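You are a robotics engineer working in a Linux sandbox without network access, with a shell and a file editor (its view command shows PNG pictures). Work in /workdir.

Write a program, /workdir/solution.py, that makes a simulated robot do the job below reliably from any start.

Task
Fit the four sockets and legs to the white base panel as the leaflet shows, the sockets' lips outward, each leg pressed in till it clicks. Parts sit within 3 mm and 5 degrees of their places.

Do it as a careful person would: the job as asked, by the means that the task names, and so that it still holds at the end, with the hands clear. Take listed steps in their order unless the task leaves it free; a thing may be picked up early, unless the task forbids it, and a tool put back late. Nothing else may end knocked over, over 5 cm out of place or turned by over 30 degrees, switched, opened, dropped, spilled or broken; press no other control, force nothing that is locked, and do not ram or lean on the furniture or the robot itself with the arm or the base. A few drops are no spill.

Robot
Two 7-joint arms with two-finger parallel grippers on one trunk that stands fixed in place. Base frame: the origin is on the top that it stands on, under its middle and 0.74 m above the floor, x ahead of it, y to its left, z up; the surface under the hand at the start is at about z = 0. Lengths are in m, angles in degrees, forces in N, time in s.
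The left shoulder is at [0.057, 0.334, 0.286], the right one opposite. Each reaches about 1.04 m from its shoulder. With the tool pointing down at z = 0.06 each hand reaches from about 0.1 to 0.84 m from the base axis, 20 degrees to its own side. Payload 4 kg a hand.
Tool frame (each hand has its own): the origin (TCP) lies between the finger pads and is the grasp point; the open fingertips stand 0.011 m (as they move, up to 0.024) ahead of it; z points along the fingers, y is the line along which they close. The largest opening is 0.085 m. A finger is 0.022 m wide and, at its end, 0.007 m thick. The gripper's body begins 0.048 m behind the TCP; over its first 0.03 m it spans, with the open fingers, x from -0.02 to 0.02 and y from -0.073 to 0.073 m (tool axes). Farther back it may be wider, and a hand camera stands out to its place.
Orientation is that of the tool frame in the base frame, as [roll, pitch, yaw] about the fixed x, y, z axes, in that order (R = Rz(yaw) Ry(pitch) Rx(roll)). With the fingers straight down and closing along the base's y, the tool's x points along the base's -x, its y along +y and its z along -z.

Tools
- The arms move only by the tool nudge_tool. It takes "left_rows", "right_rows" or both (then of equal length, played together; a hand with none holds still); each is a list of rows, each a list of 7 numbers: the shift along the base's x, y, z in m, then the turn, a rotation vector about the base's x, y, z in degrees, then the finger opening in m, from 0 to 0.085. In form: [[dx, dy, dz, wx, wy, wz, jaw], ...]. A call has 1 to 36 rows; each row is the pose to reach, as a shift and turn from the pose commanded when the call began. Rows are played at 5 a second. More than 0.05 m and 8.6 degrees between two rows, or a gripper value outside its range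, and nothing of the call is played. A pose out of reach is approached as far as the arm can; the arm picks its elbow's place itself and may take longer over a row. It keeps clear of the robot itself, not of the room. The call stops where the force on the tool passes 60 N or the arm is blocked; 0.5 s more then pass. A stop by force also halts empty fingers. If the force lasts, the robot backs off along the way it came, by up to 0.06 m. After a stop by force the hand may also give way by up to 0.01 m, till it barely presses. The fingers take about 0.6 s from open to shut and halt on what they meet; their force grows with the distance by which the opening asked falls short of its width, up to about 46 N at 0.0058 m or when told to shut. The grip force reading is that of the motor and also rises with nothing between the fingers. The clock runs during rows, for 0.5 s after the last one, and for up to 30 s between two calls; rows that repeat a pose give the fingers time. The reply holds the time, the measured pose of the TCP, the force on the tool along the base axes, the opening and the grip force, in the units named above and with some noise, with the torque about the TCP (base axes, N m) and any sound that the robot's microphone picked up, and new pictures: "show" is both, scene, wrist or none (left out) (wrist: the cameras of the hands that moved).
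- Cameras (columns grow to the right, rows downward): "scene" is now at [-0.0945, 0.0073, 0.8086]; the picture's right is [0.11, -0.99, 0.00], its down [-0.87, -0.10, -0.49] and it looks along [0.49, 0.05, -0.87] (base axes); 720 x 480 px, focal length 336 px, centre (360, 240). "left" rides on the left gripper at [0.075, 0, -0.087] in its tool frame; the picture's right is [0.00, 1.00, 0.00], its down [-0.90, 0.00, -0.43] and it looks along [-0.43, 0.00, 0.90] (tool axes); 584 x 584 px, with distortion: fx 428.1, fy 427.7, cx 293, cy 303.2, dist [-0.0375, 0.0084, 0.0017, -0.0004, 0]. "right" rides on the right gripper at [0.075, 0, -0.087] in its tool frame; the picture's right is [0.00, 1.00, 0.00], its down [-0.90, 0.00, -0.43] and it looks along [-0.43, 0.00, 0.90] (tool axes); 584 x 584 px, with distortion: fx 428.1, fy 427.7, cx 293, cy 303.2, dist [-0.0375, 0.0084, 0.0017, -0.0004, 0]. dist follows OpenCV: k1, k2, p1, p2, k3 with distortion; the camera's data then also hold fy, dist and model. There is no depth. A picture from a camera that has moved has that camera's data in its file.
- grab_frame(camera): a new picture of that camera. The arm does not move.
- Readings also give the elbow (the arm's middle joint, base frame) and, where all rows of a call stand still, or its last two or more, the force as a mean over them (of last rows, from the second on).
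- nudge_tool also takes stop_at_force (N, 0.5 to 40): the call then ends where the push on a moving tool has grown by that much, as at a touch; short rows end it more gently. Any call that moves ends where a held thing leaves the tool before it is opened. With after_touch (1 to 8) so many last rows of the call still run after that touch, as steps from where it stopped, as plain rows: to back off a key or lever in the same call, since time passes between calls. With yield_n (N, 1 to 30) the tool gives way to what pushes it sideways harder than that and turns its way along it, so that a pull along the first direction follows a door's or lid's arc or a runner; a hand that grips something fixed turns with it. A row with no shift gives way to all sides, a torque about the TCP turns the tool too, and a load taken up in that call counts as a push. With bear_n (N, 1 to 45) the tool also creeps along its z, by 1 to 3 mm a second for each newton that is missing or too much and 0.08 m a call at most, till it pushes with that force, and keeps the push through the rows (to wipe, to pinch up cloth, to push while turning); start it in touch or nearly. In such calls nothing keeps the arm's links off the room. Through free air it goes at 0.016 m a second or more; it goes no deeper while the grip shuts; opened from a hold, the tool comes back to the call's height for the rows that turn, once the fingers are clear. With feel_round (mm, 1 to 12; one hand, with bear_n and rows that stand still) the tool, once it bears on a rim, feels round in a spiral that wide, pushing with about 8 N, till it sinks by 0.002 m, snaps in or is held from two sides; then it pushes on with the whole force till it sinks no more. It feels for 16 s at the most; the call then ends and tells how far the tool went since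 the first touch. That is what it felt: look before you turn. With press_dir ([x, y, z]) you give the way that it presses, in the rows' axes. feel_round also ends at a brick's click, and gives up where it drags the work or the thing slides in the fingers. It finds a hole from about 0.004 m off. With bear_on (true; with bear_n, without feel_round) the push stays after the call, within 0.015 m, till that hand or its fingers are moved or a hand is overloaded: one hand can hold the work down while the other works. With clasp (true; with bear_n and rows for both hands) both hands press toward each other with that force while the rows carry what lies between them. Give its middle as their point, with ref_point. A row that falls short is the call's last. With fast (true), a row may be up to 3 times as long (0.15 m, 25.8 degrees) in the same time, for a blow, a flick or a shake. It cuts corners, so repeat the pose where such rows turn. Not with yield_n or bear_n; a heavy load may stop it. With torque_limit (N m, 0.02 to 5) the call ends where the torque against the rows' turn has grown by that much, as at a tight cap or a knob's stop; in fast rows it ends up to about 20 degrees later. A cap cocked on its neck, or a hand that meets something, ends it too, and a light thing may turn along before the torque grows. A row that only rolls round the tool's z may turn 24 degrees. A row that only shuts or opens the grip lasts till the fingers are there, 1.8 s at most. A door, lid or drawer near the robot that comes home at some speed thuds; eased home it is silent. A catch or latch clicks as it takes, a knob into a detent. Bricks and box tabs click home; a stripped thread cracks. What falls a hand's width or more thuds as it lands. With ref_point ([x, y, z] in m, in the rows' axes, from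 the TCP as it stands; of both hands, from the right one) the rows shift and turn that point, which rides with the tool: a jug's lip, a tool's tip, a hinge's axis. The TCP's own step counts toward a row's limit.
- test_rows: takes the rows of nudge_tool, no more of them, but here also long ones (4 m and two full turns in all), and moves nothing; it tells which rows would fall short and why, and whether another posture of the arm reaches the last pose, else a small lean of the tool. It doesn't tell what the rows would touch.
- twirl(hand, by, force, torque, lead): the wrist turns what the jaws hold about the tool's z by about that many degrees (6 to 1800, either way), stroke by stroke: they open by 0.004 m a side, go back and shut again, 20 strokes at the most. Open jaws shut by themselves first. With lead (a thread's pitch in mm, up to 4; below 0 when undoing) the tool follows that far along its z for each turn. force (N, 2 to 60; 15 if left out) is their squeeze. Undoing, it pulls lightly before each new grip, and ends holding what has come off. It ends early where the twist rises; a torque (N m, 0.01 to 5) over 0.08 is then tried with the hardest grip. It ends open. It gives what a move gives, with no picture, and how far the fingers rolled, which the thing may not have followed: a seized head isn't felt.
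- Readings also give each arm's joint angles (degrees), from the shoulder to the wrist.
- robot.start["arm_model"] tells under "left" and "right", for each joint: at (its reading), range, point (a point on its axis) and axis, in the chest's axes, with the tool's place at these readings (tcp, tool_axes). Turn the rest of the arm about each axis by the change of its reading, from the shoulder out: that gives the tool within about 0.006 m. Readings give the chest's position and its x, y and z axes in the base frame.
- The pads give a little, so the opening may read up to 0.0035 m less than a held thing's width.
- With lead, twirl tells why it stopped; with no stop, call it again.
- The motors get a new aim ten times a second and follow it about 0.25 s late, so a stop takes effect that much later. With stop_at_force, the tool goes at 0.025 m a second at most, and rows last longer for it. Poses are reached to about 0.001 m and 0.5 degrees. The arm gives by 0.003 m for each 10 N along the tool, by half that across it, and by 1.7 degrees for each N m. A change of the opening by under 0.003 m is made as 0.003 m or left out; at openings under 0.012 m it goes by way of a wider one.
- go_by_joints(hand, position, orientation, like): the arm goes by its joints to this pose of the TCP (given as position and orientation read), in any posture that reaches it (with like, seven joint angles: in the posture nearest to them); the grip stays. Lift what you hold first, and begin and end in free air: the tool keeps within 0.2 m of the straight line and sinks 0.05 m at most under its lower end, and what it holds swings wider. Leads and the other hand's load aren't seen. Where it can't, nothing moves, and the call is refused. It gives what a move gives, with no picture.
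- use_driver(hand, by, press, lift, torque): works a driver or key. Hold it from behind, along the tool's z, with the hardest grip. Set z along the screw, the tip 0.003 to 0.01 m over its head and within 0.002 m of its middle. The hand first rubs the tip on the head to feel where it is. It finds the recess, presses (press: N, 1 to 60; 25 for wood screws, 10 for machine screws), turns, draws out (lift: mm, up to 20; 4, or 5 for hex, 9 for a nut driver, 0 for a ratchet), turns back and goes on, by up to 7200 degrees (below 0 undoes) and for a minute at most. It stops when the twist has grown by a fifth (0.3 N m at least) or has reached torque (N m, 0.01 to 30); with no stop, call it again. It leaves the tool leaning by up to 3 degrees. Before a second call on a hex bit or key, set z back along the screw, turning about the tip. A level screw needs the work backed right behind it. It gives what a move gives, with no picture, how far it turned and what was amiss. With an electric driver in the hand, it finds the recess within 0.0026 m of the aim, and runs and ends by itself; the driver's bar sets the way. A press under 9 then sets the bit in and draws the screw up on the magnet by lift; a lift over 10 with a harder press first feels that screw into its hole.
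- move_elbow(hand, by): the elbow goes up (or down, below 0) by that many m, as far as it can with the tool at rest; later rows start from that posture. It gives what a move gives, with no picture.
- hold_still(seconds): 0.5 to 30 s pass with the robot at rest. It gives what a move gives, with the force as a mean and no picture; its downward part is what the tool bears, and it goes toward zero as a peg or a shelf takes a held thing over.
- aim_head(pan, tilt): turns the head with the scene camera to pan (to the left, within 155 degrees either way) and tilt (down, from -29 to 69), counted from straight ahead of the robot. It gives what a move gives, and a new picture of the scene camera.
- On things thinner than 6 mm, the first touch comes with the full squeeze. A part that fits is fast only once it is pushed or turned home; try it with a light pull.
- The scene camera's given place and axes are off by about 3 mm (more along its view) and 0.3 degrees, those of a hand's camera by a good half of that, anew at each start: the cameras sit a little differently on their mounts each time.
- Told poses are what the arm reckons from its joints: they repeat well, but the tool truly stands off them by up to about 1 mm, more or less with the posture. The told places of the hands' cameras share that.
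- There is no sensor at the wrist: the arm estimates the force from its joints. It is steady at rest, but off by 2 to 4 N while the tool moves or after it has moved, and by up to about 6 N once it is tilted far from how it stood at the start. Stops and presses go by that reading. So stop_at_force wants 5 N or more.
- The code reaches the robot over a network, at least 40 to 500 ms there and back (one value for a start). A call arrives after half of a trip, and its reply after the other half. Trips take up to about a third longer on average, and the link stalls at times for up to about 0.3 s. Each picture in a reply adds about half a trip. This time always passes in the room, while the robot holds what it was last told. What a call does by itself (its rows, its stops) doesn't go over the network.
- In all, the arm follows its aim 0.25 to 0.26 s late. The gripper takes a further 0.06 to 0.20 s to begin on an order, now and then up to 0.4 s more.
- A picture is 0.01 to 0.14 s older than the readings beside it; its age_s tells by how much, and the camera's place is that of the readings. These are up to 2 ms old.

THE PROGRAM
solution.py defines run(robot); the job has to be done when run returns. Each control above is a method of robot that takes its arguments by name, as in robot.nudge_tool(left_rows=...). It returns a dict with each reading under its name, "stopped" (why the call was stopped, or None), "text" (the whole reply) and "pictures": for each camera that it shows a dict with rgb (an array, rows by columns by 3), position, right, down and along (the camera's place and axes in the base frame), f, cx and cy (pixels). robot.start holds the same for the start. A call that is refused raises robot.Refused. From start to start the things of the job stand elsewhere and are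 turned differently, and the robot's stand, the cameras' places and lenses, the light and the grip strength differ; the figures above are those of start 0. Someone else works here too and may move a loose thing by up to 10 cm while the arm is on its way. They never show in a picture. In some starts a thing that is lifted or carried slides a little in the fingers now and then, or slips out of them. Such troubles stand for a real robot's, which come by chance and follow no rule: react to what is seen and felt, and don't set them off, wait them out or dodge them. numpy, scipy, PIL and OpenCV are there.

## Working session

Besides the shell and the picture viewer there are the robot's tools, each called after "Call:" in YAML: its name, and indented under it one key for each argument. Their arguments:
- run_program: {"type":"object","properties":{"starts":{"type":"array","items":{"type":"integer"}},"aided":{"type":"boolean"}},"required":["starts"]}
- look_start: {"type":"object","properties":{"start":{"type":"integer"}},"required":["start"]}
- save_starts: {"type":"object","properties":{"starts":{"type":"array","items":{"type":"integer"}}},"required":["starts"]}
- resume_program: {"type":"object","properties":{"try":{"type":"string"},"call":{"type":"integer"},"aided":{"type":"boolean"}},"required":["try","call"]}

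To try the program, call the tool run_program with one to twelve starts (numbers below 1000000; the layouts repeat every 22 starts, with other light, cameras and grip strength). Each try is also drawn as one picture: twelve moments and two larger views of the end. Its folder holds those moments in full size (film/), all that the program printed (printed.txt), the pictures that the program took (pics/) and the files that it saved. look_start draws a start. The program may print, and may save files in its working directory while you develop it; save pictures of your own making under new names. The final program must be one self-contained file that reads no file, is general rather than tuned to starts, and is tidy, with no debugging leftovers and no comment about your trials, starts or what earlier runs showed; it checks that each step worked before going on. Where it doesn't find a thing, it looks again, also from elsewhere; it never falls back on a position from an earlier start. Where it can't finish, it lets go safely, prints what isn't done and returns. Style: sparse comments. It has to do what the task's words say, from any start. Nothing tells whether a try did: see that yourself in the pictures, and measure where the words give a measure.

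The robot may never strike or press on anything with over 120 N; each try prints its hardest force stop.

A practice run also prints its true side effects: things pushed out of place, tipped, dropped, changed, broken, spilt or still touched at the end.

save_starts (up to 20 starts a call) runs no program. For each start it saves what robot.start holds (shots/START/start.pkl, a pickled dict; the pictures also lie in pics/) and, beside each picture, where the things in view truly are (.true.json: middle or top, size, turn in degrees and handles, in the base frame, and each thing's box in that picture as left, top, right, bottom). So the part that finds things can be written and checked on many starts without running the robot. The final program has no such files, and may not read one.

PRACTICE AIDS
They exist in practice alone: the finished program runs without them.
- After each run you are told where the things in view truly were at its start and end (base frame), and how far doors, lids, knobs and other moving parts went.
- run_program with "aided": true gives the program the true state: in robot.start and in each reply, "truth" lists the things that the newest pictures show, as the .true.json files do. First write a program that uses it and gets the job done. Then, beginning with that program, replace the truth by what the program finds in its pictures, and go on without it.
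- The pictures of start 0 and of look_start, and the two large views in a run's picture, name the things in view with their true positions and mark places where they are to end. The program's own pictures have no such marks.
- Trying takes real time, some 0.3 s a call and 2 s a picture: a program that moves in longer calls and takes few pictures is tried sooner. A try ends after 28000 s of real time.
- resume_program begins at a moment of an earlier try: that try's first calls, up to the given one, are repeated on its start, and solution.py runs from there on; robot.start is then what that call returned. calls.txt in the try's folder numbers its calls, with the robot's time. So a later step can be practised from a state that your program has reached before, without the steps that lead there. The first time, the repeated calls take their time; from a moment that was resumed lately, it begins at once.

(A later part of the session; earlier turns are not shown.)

Call:
run_program:
  starts: [2002,2003,2004,2005,2006,2007,2008,2009,2010,2011,2012]

```text
start 2002: the program ran to its end; ended at 468 s after 166 calls; force stops 0; side effects: none; picture: runs/033_start2002/film.png
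truly, at the start (base frame, m): cabinet base panel middle [0.465, 0.0, 0.009], turned 90.0 degrees; leg socket middle [0.46, -0.445, 0.034], turned 35.0 degrees; leg socket middle [0.346, -0.291, 0.021], turned 19.0 degrees; leg socket middle [0.422, 0.269, 0.035], turned -128.0 degrees; leg socket middle [0.364, 0.43, 0.03], turned -111.0 degrees; plinth leg middle [0.579, -0.383, 0.041], turned 103.0 degrees; plinth leg middle [0.558, -0.296, 0.041], turned 103.0 degrees; plinth leg middle [0.55, 0.295, 0.041], turned 90.0 degrees; plinth leg middle [0.55, 0.385, 0.041], turned 90.0 degrees; leg parts board middle [0.48, 0.34, 0.02], turned 90.0 degrees; leg leaflet middle [0.172, 0.011, 0.133], turned 92.0 degrees; leg parts board middle [0.5, -0.356, 0.02], turned 103.0 degrees
truly, at the end (base frame, m): cabinet base panel middle [0.465, 0.0, 0.009], turned 90.0 degrees; leg socket middle [0.55, -0.167, 0.028], turned -90.0 degrees; leg socket middle [0.38, -0.166, 0.028], turned -90.0 degrees; leg socket middle [0.38, 0.167, 0.028], turned 90.0 degrees; leg socket middle [0.55, 0.166, 0.028], turned 90.0 degrees; plinth leg middle [0.38, -0.15, 0.079], turned 179.0 degrees; plinth leg middle [0.55, -0.15, 0.079], turned 156.0 degrees; plinth leg middle [0.55, 0.15, 0.079], turned 24.0 degrees; plinth leg middle [0.38, 0.15, 0.079], turned 0.0 degrees; leg parts board middle [0.5, -0.356, 0.02], turned 103.0 degrees; leg parts board middle [0.48, 0.34, 0.02], turned 90.0 degrees
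Done: four sockets and four legs are in.

start 2003: the program ran to its end; ended at 495 s after 186 calls; force stops 0; side effects: none; picture: runs/033_start2003/film.png
truly, at the start (base frame, m): cabinet base panel middle [0.466, 0.005, 0.009], turned 92.0 degrees; leg socket middle [0.366, -0.448, 0.031], turned 58.0 degrees; leg socket middle [0.44, -0.27, 0.03], turned -70.0 degrees; leg socket middle [0.348, 0.301, 0.03], turned 48.0 degrees; leg socket middle [0.466, 0.465, 0.021], turned 137.0 degrees; plinth leg middle [0.539, -0.408, 0.041], turned 88.0 degrees; plinth leg middle [0.542, -0.318, 0.041], turned 88.0 degrees; plinth leg middle [0.56, 0.287, 0.041], turned 85.0 degrees; plinth leg middle [0.569, 0.376, 0.041], turned 85.0 degrees; leg parts board middle [0.495, 0.338, 0.02], turned 85.0 degrees; leg leaflet middle [0.155, 0.002, 0.133], turned 90.0 degrees; leg parts board middle [0.471, -0.361, 0.02], turned 88.0 degrees
truly, at the end (base frame, m): cabinet base panel middle [0.466, 0.005, 0.009], turned 92.0 degrees; leg socket middle [0.556, -0.159, 0.028], turned -88.0 degrees; leg socket middle [0.386, -0.163, 0.028], turned -88.0 degrees; leg socket middle [0.377, 0.17, 0.028], turned 91.0 degrees; leg socket middle [0.547, 0.174, 0.028], turned 92.0 degrees; plinth leg middle [0.385, -0.147, 0.079], turned 137.0 degrees; plinth leg middle [0.555, -0.142, 0.079], turned 157.0 degrees; plinth leg middle [0.547, 0.158, 0.079], turned 25.0 degrees; plinth leg middle [0.377, 0.153, 0.079], turned -24.0 degrees; leg parts board middle [0.471, -0.361, 0.02], turned 88.0 degrees; leg parts board middle [0.495, 0.338, 0.02], turned 85.0 degrees
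Trouble: the leg left the fingers
Done: four sockets and four legs are in.

start 2004: the program ran to its end; ended at 537 s after 193 calls; force stops 0; side effects: none; picture: runs/033_start2004/film.png
truly, at the start (base frame, m): cabinet base panel middle [0.479, 0.014, 0.009], turned 84.0 degrees; leg socket middle [0.481, -0.497, 0.022], turned 97.0 degrees; leg socket middle [0.323, -0.422, 0.024], turned 169.0 degrees; leg socket middle [0.437, 0.469, 0.021], turned -3.0 degrees; leg socket middle [0.328, 0.312, 0.025], turned -136.0 degrees; plinth leg middle [0.569, -0.382, 0.041], turned 110.0 degrees; plinth leg middle [0.538, -0.298, 0.041], turned 110.0 degrees; plinth leg middle [0.55, 0.295, 0.041], turned 90.0 degrees; plinth leg middle [0.55, 0.385, 0.041], turned 90.0 degrees; leg parts board middle [0.48, 0.34, 0.02], turned 90.0 degrees; leg leaflet middle [0.18, -0.01, 0.133], turned 87.0 degrees; leg parts board middle [0.488, -0.364, 0.02], turned 110.0 degrees
truly, at the end (base frame, m): cabinet base panel middle [0.479, 0.014, 0.009], turned 84.0 degrees; leg socket middle [0.547, -0.16, 0.028], turned -95.0 degrees; leg socket middle [0.378, -0.144, 0.028], turned -96.0 degrees; leg socket middle [0.579, 0.171, 0.028], turned 85.0 degrees; leg socket middle [0.41, 0.188, 0.028], turned 84.0 degrees; plinth leg middle [0.38, -0.128, 0.079], turned -174.0 degrees; plinth leg middle [0.549, -0.144, 0.079], turned 163.0 degrees; plinth leg middle [0.578, 0.155, 0.079], turned 31.0 degrees; plinth leg middle [0.409, 0.171, 0.079], turned 6.0 degrees; leg parts board middle [0.488, -0.364, 0.02], turned 110.0 degrees; leg parts board middle [0.48, 0.34, 0.02], turned 90.0 degrees
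Done: four sockets and four legs are in.

start 2005: the program ran to its end; ended at 458 s after 172 calls; force stops 0; side effects: none; picture: runs/033_start2005/film.png
truly, at the start (base frame, m): cabinet base panel middle [0.438, -0.025, 0.009], turned 88.0 degrees; leg socket middle [0.561, -0.479, 0.021], turned -16.0 degrees; leg socket middle [0.397, -0.295, 0.035], turned 180.0 degrees; leg socket middle [0.392, 0.202, 0.025], turned 165.0 degrees; leg socket middle [0.335, 0.445, 0.021], turned 136.0 degrees; plinth leg middle [0.55, -0.385, 0.041], turned 90.0 degrees; plinth leg middle [0.55, -0.295, 0.041], turned 90.0 degrees; plinth leg middle [0.532, 0.267, 0.041], turned 88.0 degrees; plinth leg middle [0.535, 0.357, 0.041], turned 88.0 degrees; leg parts board middle [0.48, -0.34, 0.02], turned 90.0 degrees; leg parts board middle [0.463, 0.314, 0.02], turned 88.0 degrees; leg leaflet middle [0.168, 0.007, 0.133], turned 89.0 degrees
truly, at the end (base frame, m): cabinet base panel middle [0.438, -0.025, 0.009], turned 88.0 degrees; leg socket middle [0.518, -0.194, 0.028], turned -92.0 degrees; leg socket middle [0.348, -0.189, 0.028], turned -92.0 degrees; leg socket middle [0.358, 0.144, 0.028], turned 88.0 degrees; leg socket middle [0.528, 0.139, 0.028], turned 88.0 degrees; plinth leg middle [0.348, -0.173, 0.079], turned -169.0 degrees; plinth leg middle [0.518, -0.178, 0.079], turned 155.0 degrees; plinth leg middle [0.528, 0.122, 0.079], turned 22.0 degrees; plinth leg middle [0.358, 0.127, 0.079], turned -49.0 degrees; leg parts board middle [0.48, -0.34, 0.02], turned 90.0 degrees; leg parts board middle [0.463, 0.314, 0.02], turned 88.0 degrees
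Done: four sockets and four legs are in.

start 2006: the program ran to its end; ended at 460 s after 170 calls; force stops 0; side effects: none; picture: runs/033_start2006/film.png
truly, at the start (base frame, m): cabinet base panel middle [0.467, 0.013, 0.009], turned 92.0 degrees; leg socket middle [0.432, -0.208, 0.021], turned 179.0 degrees; leg socket middle [0.343, -0.493, 0.021], turned -130.0 degrees; leg socket middle [0.517, 0.477, 0.021], turned 165.0 degrees; leg socket middle [0.406, 0.313, 0.035], turned 106.0 degrees; plinth leg middle [0.524, -0.392, 0.041], turned 91.0 degrees; plinth leg middle [0.523, -0.302, 0.041], turned 91.0 degrees; plinth leg middle [0.569, 0.282, 0.041], turned 90.0 degrees; plinth leg middle [0.569, 0.372, 0.041], turned 90.0 degrees; leg parts board middle [0.453, -0.348, 0.02], turned 91.0 degrees; leg parts board middle [0.499, 0.327, 0.02], turned 90.0 degrees; leg leaflet middle [0.178, -0.023, 0.133], turned 92.0 degrees
truly, at the end (base frame, m): cabinet base panel middle [0.467, 0.013, 0.009], turned 92.0 degrees; leg socket middle [0.387, -0.156, 0.028], turned -88.0 degrees; leg socket middle [0.557, -0.152, 0.028], turned -88.0 degrees; leg socket middle [0.547, 0.182, 0.028], turned 92.0 degrees; leg socket middle [0.377, 0.177, 0.028], turned 92.0 degrees; plinth leg middle [0.387, -0.14, 0.079], turned -179.0 degrees; plinth leg middle [0.556, -0.135, 0.079], turned 158.0 degrees; plinth leg middle [0.548, 0.165, 0.079], turned 13.0 degrees; plinth leg middle [0.378, 0.16, 0.079], turned 2.0 degrees; leg parts board middle [0.453, -0.348, 0.02], turned 91.0 degrees; leg parts board middle [0.499, 0.327, 0.02], turned 90.0 degrees
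Done: four sockets and four legs are in.

start 2007: the program ran to its end; ended at 468 s after 174 calls; force stops 0; side effects: none; picture: runs/033_start2007/film.png
truly, at the start (base frame, m): cabinet base panel middle [0.472, -0.006, 0.009], turned 89.0 degrees; leg socket middle [0.322, -0.407, 0.021], turned 68.0 degrees; leg socket middle [0.402, -0.325, 0.035], turned -177.0 degrees; leg socket middle [0.363, 0.355, 0.033], turned 0.0 degrees; leg socket middle [0.408, 0.471, 0.021], turned -36.0 degrees; plinth leg middle [0.559, -0.407, 0.041], turned 93.0 degrees; plinth leg middle [0.554, -0.317, 0.041], turned 93.0 degrees; plinth leg middle [0.525, 0.276, 0.041], turned 80.0 degrees; plinth leg middle [0.54, 0.365, 0.041], turned 80.0 degrees; leg parts board middle [0.464, 0.332, 0.02], turned 80.0 degrees; leg leaflet middle [0.178, -0.022, 0.133], turned 95.0 degrees; leg parts board middle [0.487, -0.366, 0.02], turned 93.0 degrees
truly, at the end (base frame, m): cabinet base panel middle [0.473, -0.006, 0.009], turned 89.0 degrees; leg socket middle [0.554, -0.174, 0.028], turned -91.0 degrees; leg socket middle [0.384, -0.17, 0.028], turned -91.0 degrees; leg socket middle [0.392, 0.163, 0.028], turned 89.0 degrees; leg socket middle [0.561, 0.159, 0.028], turned 89.0 degrees; plinth leg middle [0.384, -0.154, 0.079], turned 179.0 degrees; plinth leg middle [0.554, -0.158, 0.079], turned 156.0 degrees; plinth leg middle [0.561, 0.142, 0.079], turned 23.0 degrees; plinth leg middle [0.391, 0.146, 0.079], turned -37.0 degrees; leg parts board middle [0.487, -0.366, 0.02], turned 93.0 degrees; leg parts board middle [0.464, 0.332, 0.02], turned 80.0 degrees
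Done: four sockets and four legs are in.

start 2008: the program ran to its end; ended at 584 s after 217 calls; force stops 0; side effects: none; picture: runs/033_start2008/film.png
truly, at the start (base frame, m): cabinet base panel middle [0.475, -0.017, 0.009], turned 94.0 degrees; leg socket middle [0.336, -0.419, 0.023], turned -152.0 degrees; leg socket middle [0.445, -0.254, 0.025], turned -143.0 degrees; leg socket middle [0.369, 0.446, 0.021], turned 175.0 degrees; leg socket middle [0.637, 0.156, 0.021], turned -49.0 degrees; plinth leg middle [0.584, -0.396, 0.041], turned 94.0 degrees; plinth leg middle [0.579, -0.306, 0.041], turned 94.0 degrees; plinth leg middle [0.547, 0.293, 0.041], turned 97.0 degrees; plinth leg middle [0.537, 0.382, 0.041], turned 97.0 degrees; leg parts board middle [0.512, -0.355, 0.02], turned 94.0 degrees; leg parts board middle [0.473, 0.33, 0.02], turned 97.0 degrees; leg leaflet middle [0.176, -0.01, 0.133], turned 93.0 degrees
truly, at the end (base frame, m): cabinet base panel middle [0.475, -0.017, 0.009], turned 94.0 degrees; leg socket middle [0.571, -0.177, 0.028], turned -86.0 degrees; leg socket middle [0.401, -0.188, 0.028], turned -86.0 degrees; leg socket middle [0.38, 0.144, 0.028], turned 94.0 degrees; leg socket middle [0.55, 0.155, 0.028], turned 93.0 degrees; plinth leg middle [0.4, -0.172, 0.079], turned -140.0 degrees; plinth leg middle [0.57, -0.161, 0.079], turned 139.0 degrees; plinth leg middle [0.551, 0.138, 0.079], turned 28.0 degrees; plinth leg middle [0.381, 0.127, 0.079], turned -9.0 degrees; leg parts board middle [0.512, -0.355, 0.02], turned 94.0 degrees; leg parts board middle [0.473, 0.33, 0.02], turned 97.0 degrees
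Trouble: the socket left the fingers
Trouble: the leg left the fingers
Done: four sockets and four legs are in.

start 2009: the program ran to its end; ended at 759 s after 264 calls; force stops 0; side effects: none; picture: runs/033_start2009/film.png
truly, at the start (base frame, m): cabinet base panel middle [0.465, 0.0, 0.009], turned 90.0 degrees; leg socket middle [0.365, -0.413, 0.035], turned -145.0 degrees; leg socket middle [0.376, -0.264, 0.031], turned -65.0 degrees; leg socket middle [0.329, 0.292, 0.029], turned 84.0 degrees; leg socket middle [0.534, 0.224, 0.025], turned 5.0 degrees; plinth leg middle [0.553, -0.399, 0.041], turned 88.0 degrees; plinth leg middle [0.556, -0.309, 0.041], turned 88.0 degrees; plinth leg middle [0.55, 0.295, 0.041], turned 90.0 degrees; plinth leg middle [0.55, 0.385, 0.041], turned 90.0 degrees; leg parts board middle [0.485, -0.352, 0.02], turned 88.0 degrees; leg leaflet middle [0.155, -0.014, 0.133], turned 90.0 degrees; leg parts board middle [0.48, 0.34, 0.02], turned 90.0 degrees
truly, at the end (base frame, m): cabinet base panel middle [0.465, 0.0, 0.009], turned 90.0 degrees; leg socket middle [0.55, -0.166, 0.028], turned -90.0 degrees; leg socket middle [0.38, -0.167, 0.028], turned -90.0 degrees; leg socket middle [0.38, 0.167, 0.028], turned 90.0 degrees; leg socket middle [0.55, 0.167, 0.028], turned 90.0 degrees; plinth leg middle [0.38, -0.15, 0.079], turned -179.0 degrees; plinth leg middle [0.55, -0.15, 0.079], turned 155.0 degrees; plinth leg middle [0.55, 0.15, 0.079], turned 2.0 degrees; plinth leg middle [0.38, 0.15, 0.079], turned 0.0 degrees; leg parts board middle [0.485, -0.352, 0.02], turned 88.0 degrees; leg parts board middle [0.48, 0.34, 0.02], turned 90.0 degrees
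Trouble: the socket left the fingers
Trouble: the socket left the fingers
Trouble: the leg left the fingers
Done: four sockets and four legs are in.

start 2010: the program ran to its end; ended at 505 s after 191 calls; force stops 0; side effects: none; picture: runs/033_start2010/film.png
truly, at the start (base frame, m): cabinet base panel middle [0.467, 0.005, 0.009], turned 88.0 degrees; leg socket middle [0.43, -0.475, 0.022], turned 87.0 degrees; leg socket middle [0.356, -0.249, 0.021], turned -117.0 degrees; leg socket middle [0.427, 0.49, 0.021], turned 53.0 degrees; leg socket middle [0.622, 0.094, 0.021], turned -94.0 degrees; plinth leg middle [0.58, -0.397, 0.041], turned 89.0 degrees; plinth leg middle [0.582, -0.307, 0.041], turned 89.0 degrees; plinth leg middle [0.572, 0.291, 0.041], turned 89.0 degrees; plinth leg middle [0.574, 0.381, 0.041], turned 89.0 degrees; leg parts board middle [0.511, -0.351, 0.02], turned 89.0 degrees; leg parts board middle [0.503, 0.337, 0.02], turned 89.0 degrees; leg leaflet middle [0.172, -0.022, 0.133], turned 86.0 degrees
truly, at the end (base frame, m): cabinet base panel middle [0.467, 0.005, 0.009], turned 88.0 degrees; leg socket middle [0.546, -0.164, 0.028], turned -92.0 degrees; leg socket middle [0.376, -0.158, 0.028], turned -92.0 degrees; leg socket middle [0.388, 0.175, 0.028], turned 88.0 degrees; leg socket middle [0.558, 0.169, 0.028], turned 88.0 degrees; plinth leg middle [0.377, -0.141, 0.079], turned -146.0 degrees; plinth leg middle [0.547, -0.147, 0.079], turned -170.0 degrees; plinth leg middle [0.558, 0.153, 0.079], turned -2.0 degrees; plinth leg middle [0.388, 0.158, 0.079], turned -2.0 degrees; leg parts board middle [0.511, -0.351, 0.02], turned 89.0 degrees; leg parts board middle [0.503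, 0.337, 0.02], turned 89.0 degrees
Trouble: the socket isn't where it was
Done: four sockets and four legs are in.

start 2011: the program ran to its end; ended at 442 s after 165 calls; force stops 0; side effects: none; picture: runs/033_start2011/film.png
truly, at the start (base frame, m): cabinet base panel middle [0.493, 0.02, 0.009], turned 94.0 degrees; leg socket middle [0.447, -0.493, 0.021], turned -74.0 degrees; leg socket middle [0.34, -0.286, 0.03], turned -59.0 degrees; leg socket middle [0.648, 0.144, 0.021], turned 106.0 degrees; leg socket middle [0.43, 0.228, 0.031], turned -38.0 degrees; plinth leg middle [0.55, -0.385, 0.041], turned 90.0 degrees; plinth leg middle [0.55, -0.295, 0.041], turned 90.0 degrees; plinth leg middle [0.55, 0.295, 0.041], turned 90.0 degrees; plinth leg middle [0.55, 0.385, 0.041], turned 90.0 degrees; leg parts board middle [0.48, -0.34, 0.02], turned 90.0 degrees; leg parts board middle [0.48, 0.34, 0.02], turned 90.0 degrees; leg leaflet middle [0.175, -0.001, 0.133], turned 92.0 degrees
truly, at the end (base frame, m): cabinet base panel middle [0.493, 0.02, 0.009], turned 94.0 degrees; leg socket middle [0.422, -0.153, 0.028], turned -86.0 degrees; leg socket middle [0.591, -0.14, 0.028], turned -86.0 degrees; leg socket middle [0.565, 0.192, 0.028], turned 94.0 degrees; leg socket middle [0.396, 0.179, 0.028], turned 94.0 degrees; plinth leg middle [0.42, -0.137, 0.079], turned 173.0 degrees; plinth leg middle [0.59, -0.123, 0.079], turned 160.0 degrees; plinth leg middle [0.566, 0.176, 0.079], turned 16.0 degrees; plinth leg middle [0.397, 0.163, 0.079], turned 4.0 degrees; leg parts board middle [0.48, 0.34, 0.02], turned 90.0 degrees; leg parts board middle [0.48, -0.34, 0.02], turned 90.0 degrees
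Done: four sockets and four legs are in.

start 2012: the program ran to its end; ended at 458 s after 178 calls; force stops 0; side effects: none; picture: runs/033_start2012/film.png
truly, at the start (base frame, m): cabinet base panel middle [0.465, 0.0, 0.009], turned 90.0 degrees; leg socket middle [0.413, -0.473, 0.022], turned 86.0 degrees; leg socket middle [0.37, -0.248, 0.029], turned -157.0 degrees; leg socket middle [0.421, 0.248, 0.03], turned 39.0 degrees; leg socket middle [0.359, 0.422, 0.034], turned 91.0 degrees; plinth leg middle [0.555, -0.39, 0.041], turned 91.0 degrees; plinth leg middle [0.554, -0.3, 0.041], turned 91.0 degrees; plinth leg middle [0.55, 0.295, 0.041], turned 90.0 degrees; plinth leg middle [0.55, 0.385, 0.041], turned 90.0 degrees; leg parts board middle [0.48, 0.34, 0.02], turned 90.0 degrees; leg leaflet middle [0.175, 0.019, 0.133], turned 90.0 degrees; leg parts board middle [0.485, -0.346, 0.02], turned 91.0 degrees
truly, at the end (base frame, m): cabinet base panel middle [0.465, 0.0, 0.009], turned 90.0 degrees; leg socket middle [0.55, -0.167, 0.028], turned -90.0 degrees; leg socket middle [0.38, -0.167, 0.028], turned -90.0 degrees; leg socket middle [0.381, 0.166, 0.028], turned 90.0 degrees; leg socket middle [0.551, 0.166, 0.028], turned 90.0 degrees; plinth leg middle [0.38, -0.15, 0.079], turned -180.0 degrees; plinth leg middle [0.55, -0.15, 0.079], turned 156.0 degrees; plinth leg middle [0.551, 0.15, 0.079], turned 24.0 degrees; plinth leg middle [0.381, 0.15, 0.079], turned -24.0 degrees; leg parts board middle [0.485, -0.346, 0.02], turned 91.0 degrees; leg parts board middle [0.48, 0.34, 0.02], turned 90.0 degrees
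Done: four sockets and four legs are in.
```

```bash
cd /workdir; head -c 600 runs/033_start2009/calls.txt; echo; cat runs/033_start2009/printed.txt; ls runs/033_start2009
```

```text
1 5.0 s nudge_tool
2 7.3 s nudge_tool
3 11.5 s nudge_tool
4 13.8 s nudge_tool
5 14.1 s grab_frame
6 17.9 s nudge_tool
7 20.4 s nudge_tool
8 24.5 s nudge_tool
9 28.6 s nudge_tool
10 31.8 s nudge_tool
11 42.1 s nudge_tool
12 44.5 s go_by_joints
13 44.8 s grab_frame
14 48.7 s nudge_tool
15 51.1 s nudge_tool
16 55.2 s nudge_tool
17 59.3 s nudge_tool
18 62.6 s nudge_tool
19 71.4 s nudge_tool
20 73.5 s go_by_joints
21 80.3 s nudge_tool
22 82.0 s nudge_tool
23 84.6 s nudge_tool
24 86.6 s nudge_tool
25 88.1 s nudge_tool
26 93.0 s nudge_tool
27 95.0 s nudge_tool
28 96.7 s nudge_tool
29 100.5 s nudge_to
Trouble: the socket left the fingers
Trouble: the socket left the fingers
Trouble: the leg left the fingers
Done: four sockets and four legs are in.
calls.txt
film
film.png
pics
printed.txt
solution.py
```

Call:
run_program:
  starts: [2013,2014,2015,2016,2017,2018,2019,2020,2021,2022,2023]

```text
start 2013: the program ran to its end; ended at 792 s after 274 calls; force stops 0; side effects: none; picture: runs/034_start2013/film.png
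truly, at the start (base frame, m): cabinet base panel middle [0.454, 0.005, 0.009], turned 88.0 degrees; leg socket middle [0.342, -0.477, 0.021], turned 103.0 degrees; leg socket middle [0.412, -0.284, 0.034], turned 131.0 degrees; leg socket middle [0.63, 0.184, 0.021], turned -64.0 degrees; leg socket middle [0.385, 0.461, 0.021], turned -9.0 degrees; plinth leg middle [0.548, -0.388, 0.041], turned 98.0 degrees; plinth leg middle [0.535, -0.298, 0.041], turned 98.0 degrees; plinth leg middle [0.549, 0.289, 0.041], turned 89.0 degrees; plinth leg middle [0.551, 0.379, 0.041], turned 89.0 degrees; leg parts board middle [0.48, 0.336, 0.02], turned 89.0 degrees; leg parts board middle [0.472, -0.353, 0.02], turned 98.0 degrees; leg leaflet middle [0.184, -0.008, 0.133], turned 94.0 degrees
truly, at the end (base frame, m): cabinet base panel middle [0.454, 0.005, 0.009], turned 88.0 degrees; leg socket middle [0.533, -0.164, 0.028], turned -92.0 degrees; leg socket middle [0.363, -0.158, 0.028], turned -92.0 degrees; leg socket middle [0.545, 0.168, 0.028], turned 88.0 degrees; leg socket middle [0.375, 0.175, 0.028], turned 88.0 degrees; plinth leg middle [0.534, -0.148, 0.079], turned 154.0 degrees; plinth leg middle [0.374, 0.158, 0.079], turned -93.0 degrees; plinth leg middle [0.544, 0.152, 0.079], turned 22.0 degrees; plinth leg middle [0.364, -0.141, 0.079], turned 100.0 degrees; leg parts board middle [0.472, -0.353, 0.02], turned 98.0 degrees; leg parts board middle [0.48, 0.336, 0.02], turned 89.0 degrees
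Trouble: the socket isn't where it was
Trouble: the leg left the fingers
Trouble: the leg left the fingers
Trouble: the leg left the fingers
Done: four sockets and four legs are in.

start 2014: the program ran to its end; ended at 767 s after 265 calls; force stops 0; side effects: none; picture: runs/034_start2014/film.png
truly, at the start (base frame, m): cabinet base panel middle [0.491, 0.03, 0.009], turned 91.0 degrees; leg socket middle [0.404, -0.48, 0.021], turned -9.0 degrees; leg socket middle [0.369, -0.265, 0.034], turned 47.0 degrees; leg socket middle [0.555, 0.487, 0.021], turned 153.0 degrees; leg socket middle [0.412, 0.398, 0.035], turned -52.0 degrees; plinth leg middle [0.55, -0.385, 0.041], turned 90.0 degrees; plinth leg middle [0.55, -0.295, 0.041], turned 90.0 degrees; plinth leg middle [0.545, 0.294, 0.041], turned 90.0 degrees; plinth leg middle [0.544, 0.384, 0.041], turned 90.0 degrees; leg parts board middle [0.48, -0.34, 0.02], turned 90.0 degrees; leg parts board middle [0.475, 0.338, 0.02], turned 90.0 degrees; leg leaflet middle [0.163, 0.026, 0.133], turned 91.0 degrees
truly, at the end (base frame, m): cabinet base panel middle [0.491, 0.03, 0.009], turned 91.0 degrees; leg socket middle [0.579, -0.135, 0.028], turned -89.0 degrees; leg socket middle [0.409, -0.138, 0.028], turned -89.0 degrees; leg socket middle [0.573, 0.198, 0.028], turned 91.0 degrees; leg socket middle [0.403, 0.195, 0.028], turned 91.0 degrees; plinth leg middle [0.409, -0.122, 0.079], turned -179.0 degrees; plinth leg middle [0.579, -0.119, 0.079], turned 138.0 degrees; plinth leg middle [0.403, 0.178, 0.079], turned -179.0 degrees; plinth leg middle [0.573, 0.181, 0.079], turned 37.0 degrees; leg parts board middle [0.475, 0.338, 0.02], turned 90.0 degrees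; leg parts board middle [0.48, -0.34, 0.02], turned 90.0 degrees
Trouble: the socket left the fingers
Trouble: the leg left the fingers
Done: four sockets and four legs are in.

start 2015: the program ran to its end; ended at 581 s after 192 calls; force stops 0; side effects: none; picture: runs/034_start2015/film.png
truly, at the start (base frame, m): cabinet base panel middle [0.474, -0.014, 0.009], turned 95.0 degrees; leg socket middle [0.366, -0.482, 0.021], turned 139.0 degrees; leg socket middle [0.639, -0.148, 0.021], turned 94.0 degrees; leg socket middle [0.314, 0.294, 0.021], turned 81.0 degrees; leg socket middle [0.435, 0.253, 0.031], turned 96.0 degrees; plinth leg middle [0.56, -0.398, 0.041], turned 95.0 degrees; plinth leg middle [0.553, -0.309, 0.041], turned 95.0 degrees; plinth leg middle [0.55, 0.295, 0.041], turned 90.0 degrees; plinth leg middle [0.55, 0.385, 0.041], turned 90.0 degrees; leg parts board middle [0.48, 0.34, 0.02], turned 90.0 degrees; leg leaflet middle [0.163, -0.028, 0.133], turned 92.0 degrees; leg parts board middle [0.487, -0.359, 0.02], turned 95.0 degrees
truly, at the end (base frame, m): cabinet base panel middle [0.474, -0.014, 0.009], turned 95.0 degrees; leg socket middle [0.404, -0.187, 0.028], turned -85.0 degrees; leg socket middle [0.574, -0.172, 0.028], turned -85.0 degrees; leg socket middle [0.544, 0.16, 0.028], turned 95.0 degrees; leg socket middle [0.374, 0.144, 0.028], turned 95.0 degrees; plinth leg middle [0.403, -0.171, 0.079], turned -176.0 degrees; plinth leg middle [0.572, -0.155, 0.079], turned 161.0 degrees; plinth leg middle [0.545, 0.144, 0.079], turned 17.0 degrees; plinth leg middle [0.376, 0.128, 0.079], turned -7.0 degrees; leg parts board middle [0.487, -0.359, 0.02], turned 95.0 degrees; leg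 parts board middle [0.48, 0.34, 0.02], turned 90.0 degrees
Trouble: the socket left the fingers
Done: four sockets and four legs are in.

start 2016: the program ran to its end; ended at 469 s after 171 calls; force stops 0; side effects: none; picture: runs/034_start2016/film.png
truly, at the start (base frame, m): cabinet base panel middle [0.467, -0.006, 0.009], turned 99.0 degrees; leg socket middle [0.318, -0.473, 0.021], turned -9.0 degrees; leg socket middle [0.65, -0.082, 0.021], turned -110.0 degrees; leg socket middle [0.47, 0.238, 0.033], turned 135.0 degrees; leg socket middle [0.397, 0.439, 0.021], turned 25.0 degrees; plinth leg middle [0.531, -0.408, 0.041], turned 87.0 degrees; plinth leg middle [0.536, -0.318, 0.041], turned 87.0 degrees; plinth leg middle [0.576, 0.308, 0.041], turned 101.0 degrees; plinth leg middle [0.559, 0.396, 0.041], turned 101.0 degrees; leg parts board middle [0.499, 0.338, 0.02], turned 101.0 degrees; leg parts board middle [0.463, -0.359, 0.02], turned 87.0 degrees; leg leaflet middle [0.175, -0.004, 0.133], turned 94.0 degrees
truly, at the end (base frame, m): cabinet base panel middle [0.467, -0.006, 0.009], turned 99.0 degrees; leg socket middle [0.408, -0.184, 0.028], turned -81.0 degrees; leg socket middle [0.576, -0.157, 0.028], turned -81.0 degrees; leg socket middle [0.525, 0.171, 0.028], turned 99.0 degrees; leg socket middle [0.357, 0.145, 0.028], turned 99.0 degrees; plinth leg middle [0.406, -0.167, 0.079], turned 177.0 degrees; plinth leg middle [0.574, -0.141, 0.079], turned 154.0 degrees; plinth leg middle [0.36, 0.129, 0.079], turned -51.0 degrees; plinth leg middle [0.528, 0.155, 0.079], turned 21.0 degrees; leg parts board middle [0.463, -0.359, 0.02], turned 87.0 degrees; leg parts board middle [0.499, 0.338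, 0.02], turned 101.0 degrees
Done: four sockets and four legs are in.

start 2017: the program ran to its end; ended at 541 s after 191 calls; force stops 0; side effects: none; picture: runs/034_start2017/film.png
truly, at the start (base frame, m): cabinet base panel middle [0.444, -0.025, 0.009], turned 89.0 degrees; leg socket middle [0.372, -0.409, 0.035], turned 179.0 degrees; leg socket middle [0.39, -0.243, 0.026], turned 147.0 degrees; leg socket middle [0.384, 0.191, 0.027], turned -131.0 degrees; leg socket middle [0.399, 0.403, 0.03], turned -37.0 degrees; plinth leg middle [0.524, -0.411, 0.041], turned 89.0 degrees; plinth leg middle [0.525, -0.321, 0.041], turned 89.0 degrees; plinth leg middle [0.532, 0.269, 0.041], turned 89.0 degrees; plinth leg middle [0.533, 0.359, 0.041], turned 89.0 degrees; leg parts board middle [0.462, 0.315, 0.02], turned 89.0 degrees; leg leaflet middle [0.181, 0.022, 0.133], turned 89.0 degrees; leg parts board middle [0.455, -0.365, 0.02], turned 89.0 degrees
truly, at the end (base frame, m): cabinet base panel middle [0.444, -0.025, 0.009], turned 89.0 degrees; leg socket middle [0.527, -0.192, 0.028], turned -91.0 degrees; leg socket middle [0.357, -0.19, 0.028], turned -91.0 degrees; leg socket middle [0.361, 0.143, 0.028], turned 89.0 degrees; leg socket middle [0.531, 0.141, 0.028], turned 90.0 degrees; plinth leg middle [0.357, -0.174, 0.079], turned -169.0 degrees; plinth leg middle [0.527, -0.176, 0.079], turned 155.0 degrees; plinth leg middle [0.531, 0.124, 0.079], turned 24.0 degrees; plinth leg middle [0.36, 0.126, 0.079], turned -12.0 degrees; leg parts board middle [0.455, -0.365, 0.02], turned 89.0 degrees; leg parts board middle [0.462, 0.315, 0.02], turned 89.0 degrees
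Trouble: the socket isn't where it was
Done: four sockets and four legs are in.

start 2018: the program ran to its end; ended at 513 s after 166 calls; force stops 0; side effects: none; picture: runs/034_start2018/film.png
truly, at the start (base frame, m): cabinet base panel middle [0.574, -0.019, 0.009], turned 89.0 degrees; leg socket middle [0.592, -0.518, 0.021], turned -49.0 degrees; leg socket middle [0.483, -0.396, 0.035], turned -136.0 degrees; leg socket middle [0.542, 0.21, 0.025], turned 153.0 degrees; leg socket middle [0.431, 0.273, 0.021], turned -93.0 degrees; plinth leg middle [0.613, -0.422, 0.041], turned 79.0 degrees; plinth leg middle [0.63, -0.333, 0.041], turned 79.0 degrees; plinth leg middle [0.665, 0.275, 0.041], turned 89.0 degrees; plinth leg middle [0.666, 0.365, 0.041], turned 89.0 degrees; leg leaflet middle [0.247, -0.017, 0.133], turned 100.0 degrees; leg parts board middle [0.553, -0.365, 0.02], turned 79.0 degrees; leg parts board middle [0.596, 0.321, 0.02], turned 89.0 degrees
truly, at the end (base frame, m): cabinet base panel middle [0.574, -0.019, 0.009], turned 89.0 degrees; leg socket middle [0.656, -0.187, 0.028], turned -91.0 degrees; leg socket middle [0.486, -0.183, 0.028], turned -91.0 degrees; leg socket middle [0.492, 0.149, 0.028], turned 89.0 degrees; leg socket middle [0.662, 0.146, 0.028], turned 89.0 degrees; plinth leg middle [0.486, -0.167, 0.079], turned -169.0 degrees; plinth leg middle [0.656, -0.17, 0.079], turned 131.0 degrees; plinth leg middle [0.662, 0.129, 0.079], turned -2.0 degrees; plinth leg middle [0.492, 0.133, 0.079], turned -2.0 degrees; leg parts board middle [0.553, -0.365, 0.02], turned 79.0 degrees; leg parts board middle [0.596, 0.321, 0.02], turned 89.0 degrees
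Done: four sockets and four legs are in.

start 2019: the program ran to its end; ended at 450 s after 174 calls; force stops 0; side effects: none; picture: runs/034_start2019/film.png
truly, at the start (base frame, m): cabinet base panel middle [0.485, -0.006, 0.009], turned 91.0 degrees; leg socket middle [0.296, -0.449, 0.021], turned 101.0 degrees; leg socket middle [0.355, -0.274, 0.025], turned 140.0 degrees; leg socket middle [0.481, 0.491, 0.021], turned 88.0 degrees; leg socket middle [0.465, 0.223, 0.021], turned 3.0 degrees; plinth leg middle [0.532, -0.412, 0.041], turned 92.0 degrees; plinth leg middle [0.528, -0.322, 0.041], turned 92.0 degrees; plinth leg middle [0.55, 0.295, 0.041], turned 90.0 degrees; plinth leg middle [0.55, 0.385, 0.041], turned 90.0 degrees; leg parts board middle [0.48, 0.34, 0.02], turned 90.0 degrees; leg parts board middle [0.46, -0.37, 0.02], turned 92.0 degrees; leg leaflet middle [0.165, 0.025, 0.133], turned 91.0 degrees
truly, at the end (base frame, m): cabinet base panel middle [0.485, -0.006, 0.009], turned 91.0 degrees; leg socket middle [0.572, -0.171, 0.028], turned -89.0 degrees; leg socket middle [0.402, -0.173, 0.028], turned -89.0 degrees; leg socket middle [0.568, 0.162, 0.028], turned 91.0 degrees; leg socket middle [0.398, 0.16, 0.028], turned 91.0 degrees; plinth leg middle [0.402, -0.156, 0.079], turned 180.0 degrees; plinth leg middle [0.572, -0.154, 0.079], turned 157.0 degrees; plinth leg middle [0.568, 0.146, 0.079], turned 25.0 degrees; plinth leg middle [0.398, 0.143, 0.079], turned 1.0 degrees; leg parts board middle [0.46, -0.37, 0.02], turned 92.0 degrees; leg parts board middle [0.48, 0.34, 0.02], turned 90.0 degrees
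Done: four sockets and four legs are in.

start 2020: the program ran to its end; ended at 437 s after 173 calls; force stops 0; side effects: none; picture: runs/034_start2020/film.png
truly, at the start (base frame, m): cabinet base panel middle [0.465, 0.0, 0.009], turned 90.0 degrees; leg socket middle [0.331, -0.428, 0.021], turned -72.0 degrees; leg socket middle [0.333, -0.277, 0.021], turned 92.0 degrees; leg socket middle [0.356, 0.242, 0.021], turned 175.0 degrees; leg socket middle [0.304, 0.369, 0.021], turned -115.0 degrees; plinth leg middle [0.568, -0.403, 0.041], turned 89.0 degrees; plinth leg middle [0.57, -0.313, 0.041], turned 89.0 degrees; plinth leg middle [0.55, 0.295, 0.041], turned 90.0 degrees; plinth leg middle [0.55, 0.385, 0.041], turned 90.0 degrees; leg parts board middle [0.48, 0.34, 0.02], turned 90.0 degrees; leg leaflet middle [0.177, -0.012, 0.133], turned 93.0 degrees; leg parts board middle [0.499, -0.357, 0.02], turned 89.0 degrees
truly, at the end (base frame, m): cabinet base panel middle [0.465, 0.0, 0.009], turned 90.0 degrees; leg socket middle [0.38, -0.166, 0.028], turned -90.0 degrees; leg socket middle [0.55, -0.166, 0.028], turned -90.0 degrees; leg socket middle [0.38, 0.167, 0.028], turned 90.0 degrees; leg socket middle [0.55, 0.167, 0.028], turned 90.0 degrees; plinth leg middle [0.38, -0.15, 0.079], turned -168.0 degrees; plinth leg middle [0.55, -0.15, 0.079], turned -180.0 degrees; plinth leg middle [0.55, 0.15, 0.079], turned 24.0 degrees; plinth leg middle [0.38, 0.15, 0.079], turned 0.0 degrees; leg parts board middle [0.499, -0.357, 0.02], turned 89.0 degrees; leg parts board middle [0.48, 0.34, 0.02], turned 90.0 degrees
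Done: four sockets and four legs are in.

start 2021: the program ran to its end; ended at 439 s after 172 calls; force stops 0; side effects: none; picture: runs/034_start2021/film.png
truly, at the start (base frame, m): cabinet base panel middle [0.474, -0.025, 0.009], turned 94.0 degrees; leg socket middle [0.434, -0.359, 0.035], turned -84.0 degrees; leg socket middle [0.515, -0.245, 0.021], turned 6.0 degrees; leg socket middle [0.404, 0.21, 0.032], turned -53.0 degrees; leg socket middle [0.387, 0.455, 0.021], turned 115.0 degrees; plinth leg middle [0.583, -0.403, 0.041], turned 94.0 degrees; plinth leg middle [0.578, -0.314, 0.041], turned 94.0 degrees; plinth leg middle [0.539, 0.275, 0.041], turned 94.0 degrees; plinth leg middle [0.533, 0.365, 0.041], turned 94.0 degrees; leg parts board middle [0.467, 0.316, 0.02], turned 94.0 degrees; leg leaflet middle [0.178, 0.009, 0.133], turned 93.0 degrees; leg parts board middle [0.511, -0.363, 0.02], turned 94.0 degrees
truly, at the end (base frame, m): cabinet base panel middle [0.474, -0.025, 0.009], turned 94.0 degrees; leg socket middle [0.4, -0.196, 0.028], turned -86.0 degrees; leg socket middle [0.57, -0.185, 0.028], turned -86.0 degrees; leg socket middle [0.378, 0.136, 0.028], turned 94.0 degrees; leg socket middle [0.548, 0.147, 0.028], turned 94.0 degrees; plinth leg middle [0.399, -0.18, 0.079], turned -176.0 degrees; plinth leg middle [0.569, -0.169, 0.079], turned 172.0 degrees; plinth leg middle [0.549, 0.131, 0.079], turned 27.0 degrees; plinth leg middle [0.38, 0.12, 0.079], turned -8.0 degrees; leg parts board middle [0.511, -0.363, 0.02], turned 94.0 degrees; leg parts board middle [0.467, 0.316, 0.02], turned 94.0 degrees
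Done: four sockets and four legs are in.

start 2022: the program ran to its end; ended at 421 s after 168 calls; force stops 0; side effects: none; picture: runs/034_start2022/film.png
truly, at the start (base frame, m): cabinet base panel middle [0.465, 0.0, 0.009], turned 90.0 degrees; leg socket middle [0.364, -0.498, 0.021], turned 118.0 degrees; leg socket middle [0.413, -0.289, 0.031], turned -89.0 degrees; leg socket middle [0.407, 0.224, 0.025], turned 19.0 degrees; leg socket middle [0.527, 0.477, 0.021], turned 135.0 degrees; plinth leg middle [0.571, -0.401, 0.041], turned 98.0 degrees; plinth leg middle [0.559, -0.312, 0.041], turned 98.0 degrees; plinth leg middle [0.55, 0.295, 0.041], turned 90.0 degrees; plinth leg middle [0.55, 0.385, 0.041], turned 90.0 degrees; leg parts board middle [0.48, 0.34, 0.02], turned 90.0 degrees; leg leaflet middle [0.173, 0.028, 0.133], turned 92.0 degrees; leg parts board middle [0.496, -0.366, 0.02], turned 98.0 degrees
truly, at the end (base frame, m): cabinet base panel middle [0.465, 0.0, 0.009], turned 90.0 degrees; leg socket middle [0.55, -0.166, 0.028], turned -90.0 degrees; leg socket middle [0.38, -0.166, 0.028], turned -90.0 degrees; leg socket middle [0.38, 0.166, 0.028], turned 90.0 degrees; leg socket middle [0.55, 0.167, 0.028], turned 90.0 degrees; plinth leg middle [0.38, -0.15, 0.079], turned 180.0 degrees; plinth leg middle [0.55, -0.15, 0.079], turned 156.0 degrees; plinth leg middle [0.55, 0.15, 0.079], turned 24.0 degrees; plinth leg middle [0.38, 0.15, 0.079], turned 0.0 degrees; leg parts board middle [0.496, -0.366, 0.02], turned 98.0 degrees; leg parts board middle [0.48, 0.34, 0.02], turned 90.0 degrees
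Done: four sockets and four legs are in.

start 2023: the program ran to its end; ended at 494 s after 170 calls; force stops 0; side effects: none; picture: runs/034_start2023/film.png
truly, at the start (base frame, m): cabinet base panel middle [0.482, 0.021, 0.009], turned 88.0 degrees; leg socket middle [0.616, -0.197, 0.021], turned 24.0 degrees; leg socket middle [0.397, -0.24, 0.021], turned 175.0 degrees; leg socket middle [0.65, 0.181, 0.021], turned -92.0 degrees; leg socket middle [0.335, 0.408, 0.031], turned -30.0 degrees; plinth leg middle [0.551, -0.4, 0.041], turned 92.0 degrees; plinth leg middle [0.548, -0.31, 0.041], turned 92.0 degrees; plinth leg middle [0.55, 0.295, 0.041], turned 90.0 degrees; plinth leg middle [0.55, 0.385, 0.041], turned 90.0 degrees; leg parts board middle [0.48, 0.34, 0.02], turned 90.0 degrees; leg parts board middle [0.48, -0.357, 0.02], turned 92.0 degrees; leg leaflet middle [0.173, -0.009, 0.133], turned 92.0 degrees
truly, at the end (base frame, m): cabinet base panel middle [0.482, 0.021, 0.009], turned 88.0 degrees; leg socket middle [0.562, -0.147, 0.028], turned -92.0 degrees; leg socket middle [0.391, -0.142, 0.028], turned -92.0 degrees; leg socket middle [0.572, 0.185, 0.028], turned 88.0 degrees; leg socket middle [0.402, 0.191, 0.028], turned 88.0 degrees; plinth leg middle [0.392, -0.126, 0.079], turned 178.0 degrees; plinth leg middle [0.562, -0.131, 0.079], turned 154.0 degrees; plinth leg middle [0.571, 0.169, 0.079], turned 22.0 degrees; plinth leg middle [0.401, 0.174, 0.079], turned -2.0 degrees; leg parts board middle [0.48, -0.357, 0.02], turned 92.0 degrees; leg parts board middle [0.48, 0.34, 0.02], turned 90.0 degrees
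Done: four sockets and four legs are in.
```

```bash
cd /workdir; md5sum solution.py runs/034_start2023/solution.py runs/033_start2002/solution.py; cat runs/03[34]_*/printed.txt | sort | uniq -c; grep -l "left the fingers" runs/03[34]_*/printed.txt | wc -l; grep -l "isn't where" runs/03[34]_*/printed.txt | wc -l
```

```text
b9ddf683754cda9003c8d18b159a4d05  solution.py
b9ddf683754cda9003c8d18b159a4d05  runs/034_start2023/solution.py
b9ddf683754cda9003c8d18b159a4d05  runs/033_start2002/solution.py
     22 Done: four sockets and four legs are in.
      7 Trouble: the leg left the fingers
      3 Trouble: the socket isn't where it was
      5 Trouble: the socket left the fingers
6
3
```

View /workdir/runs/034_start2013/film.png

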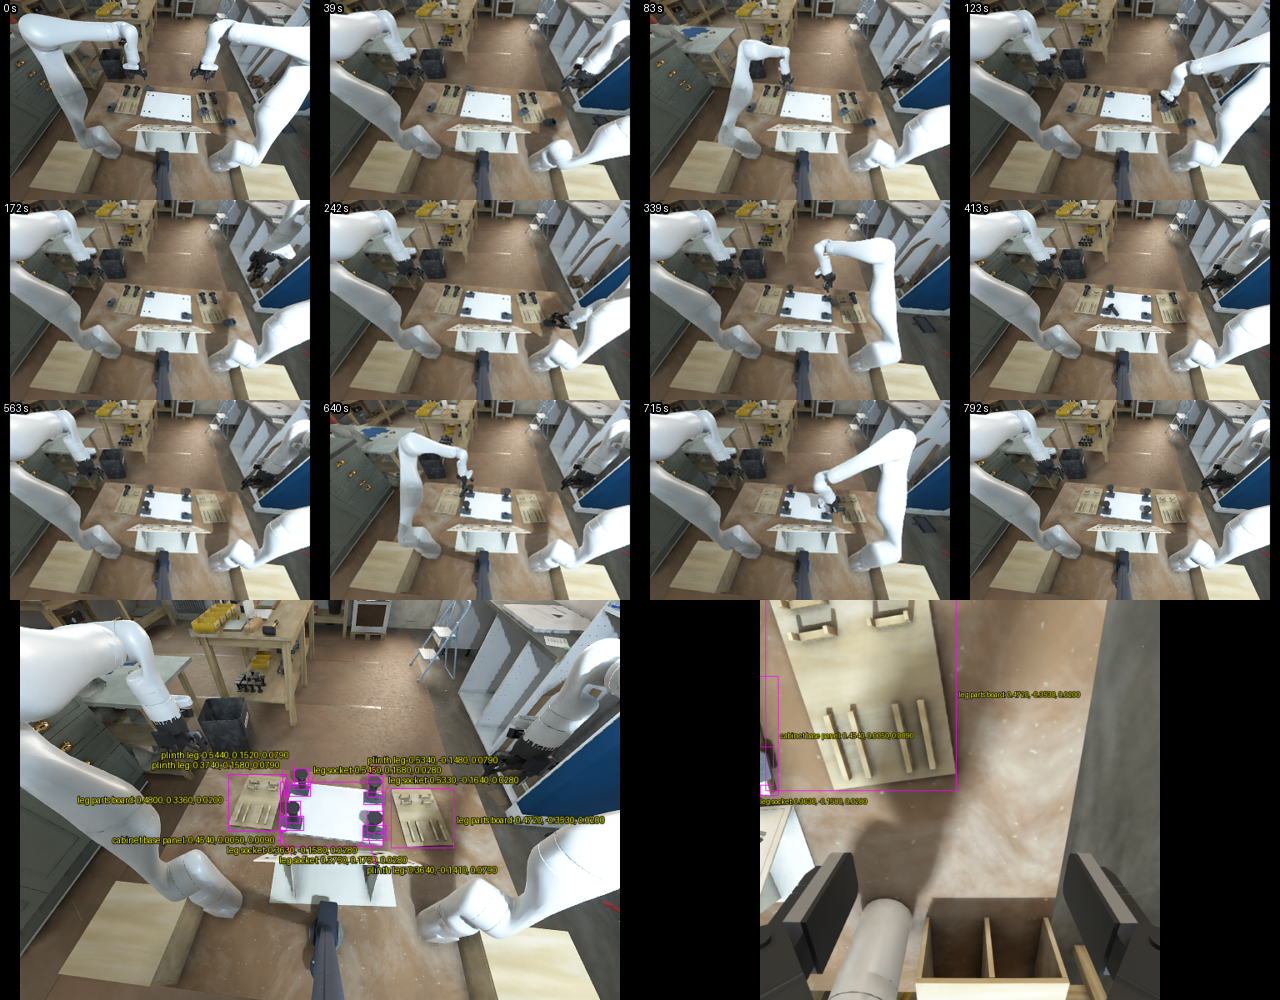

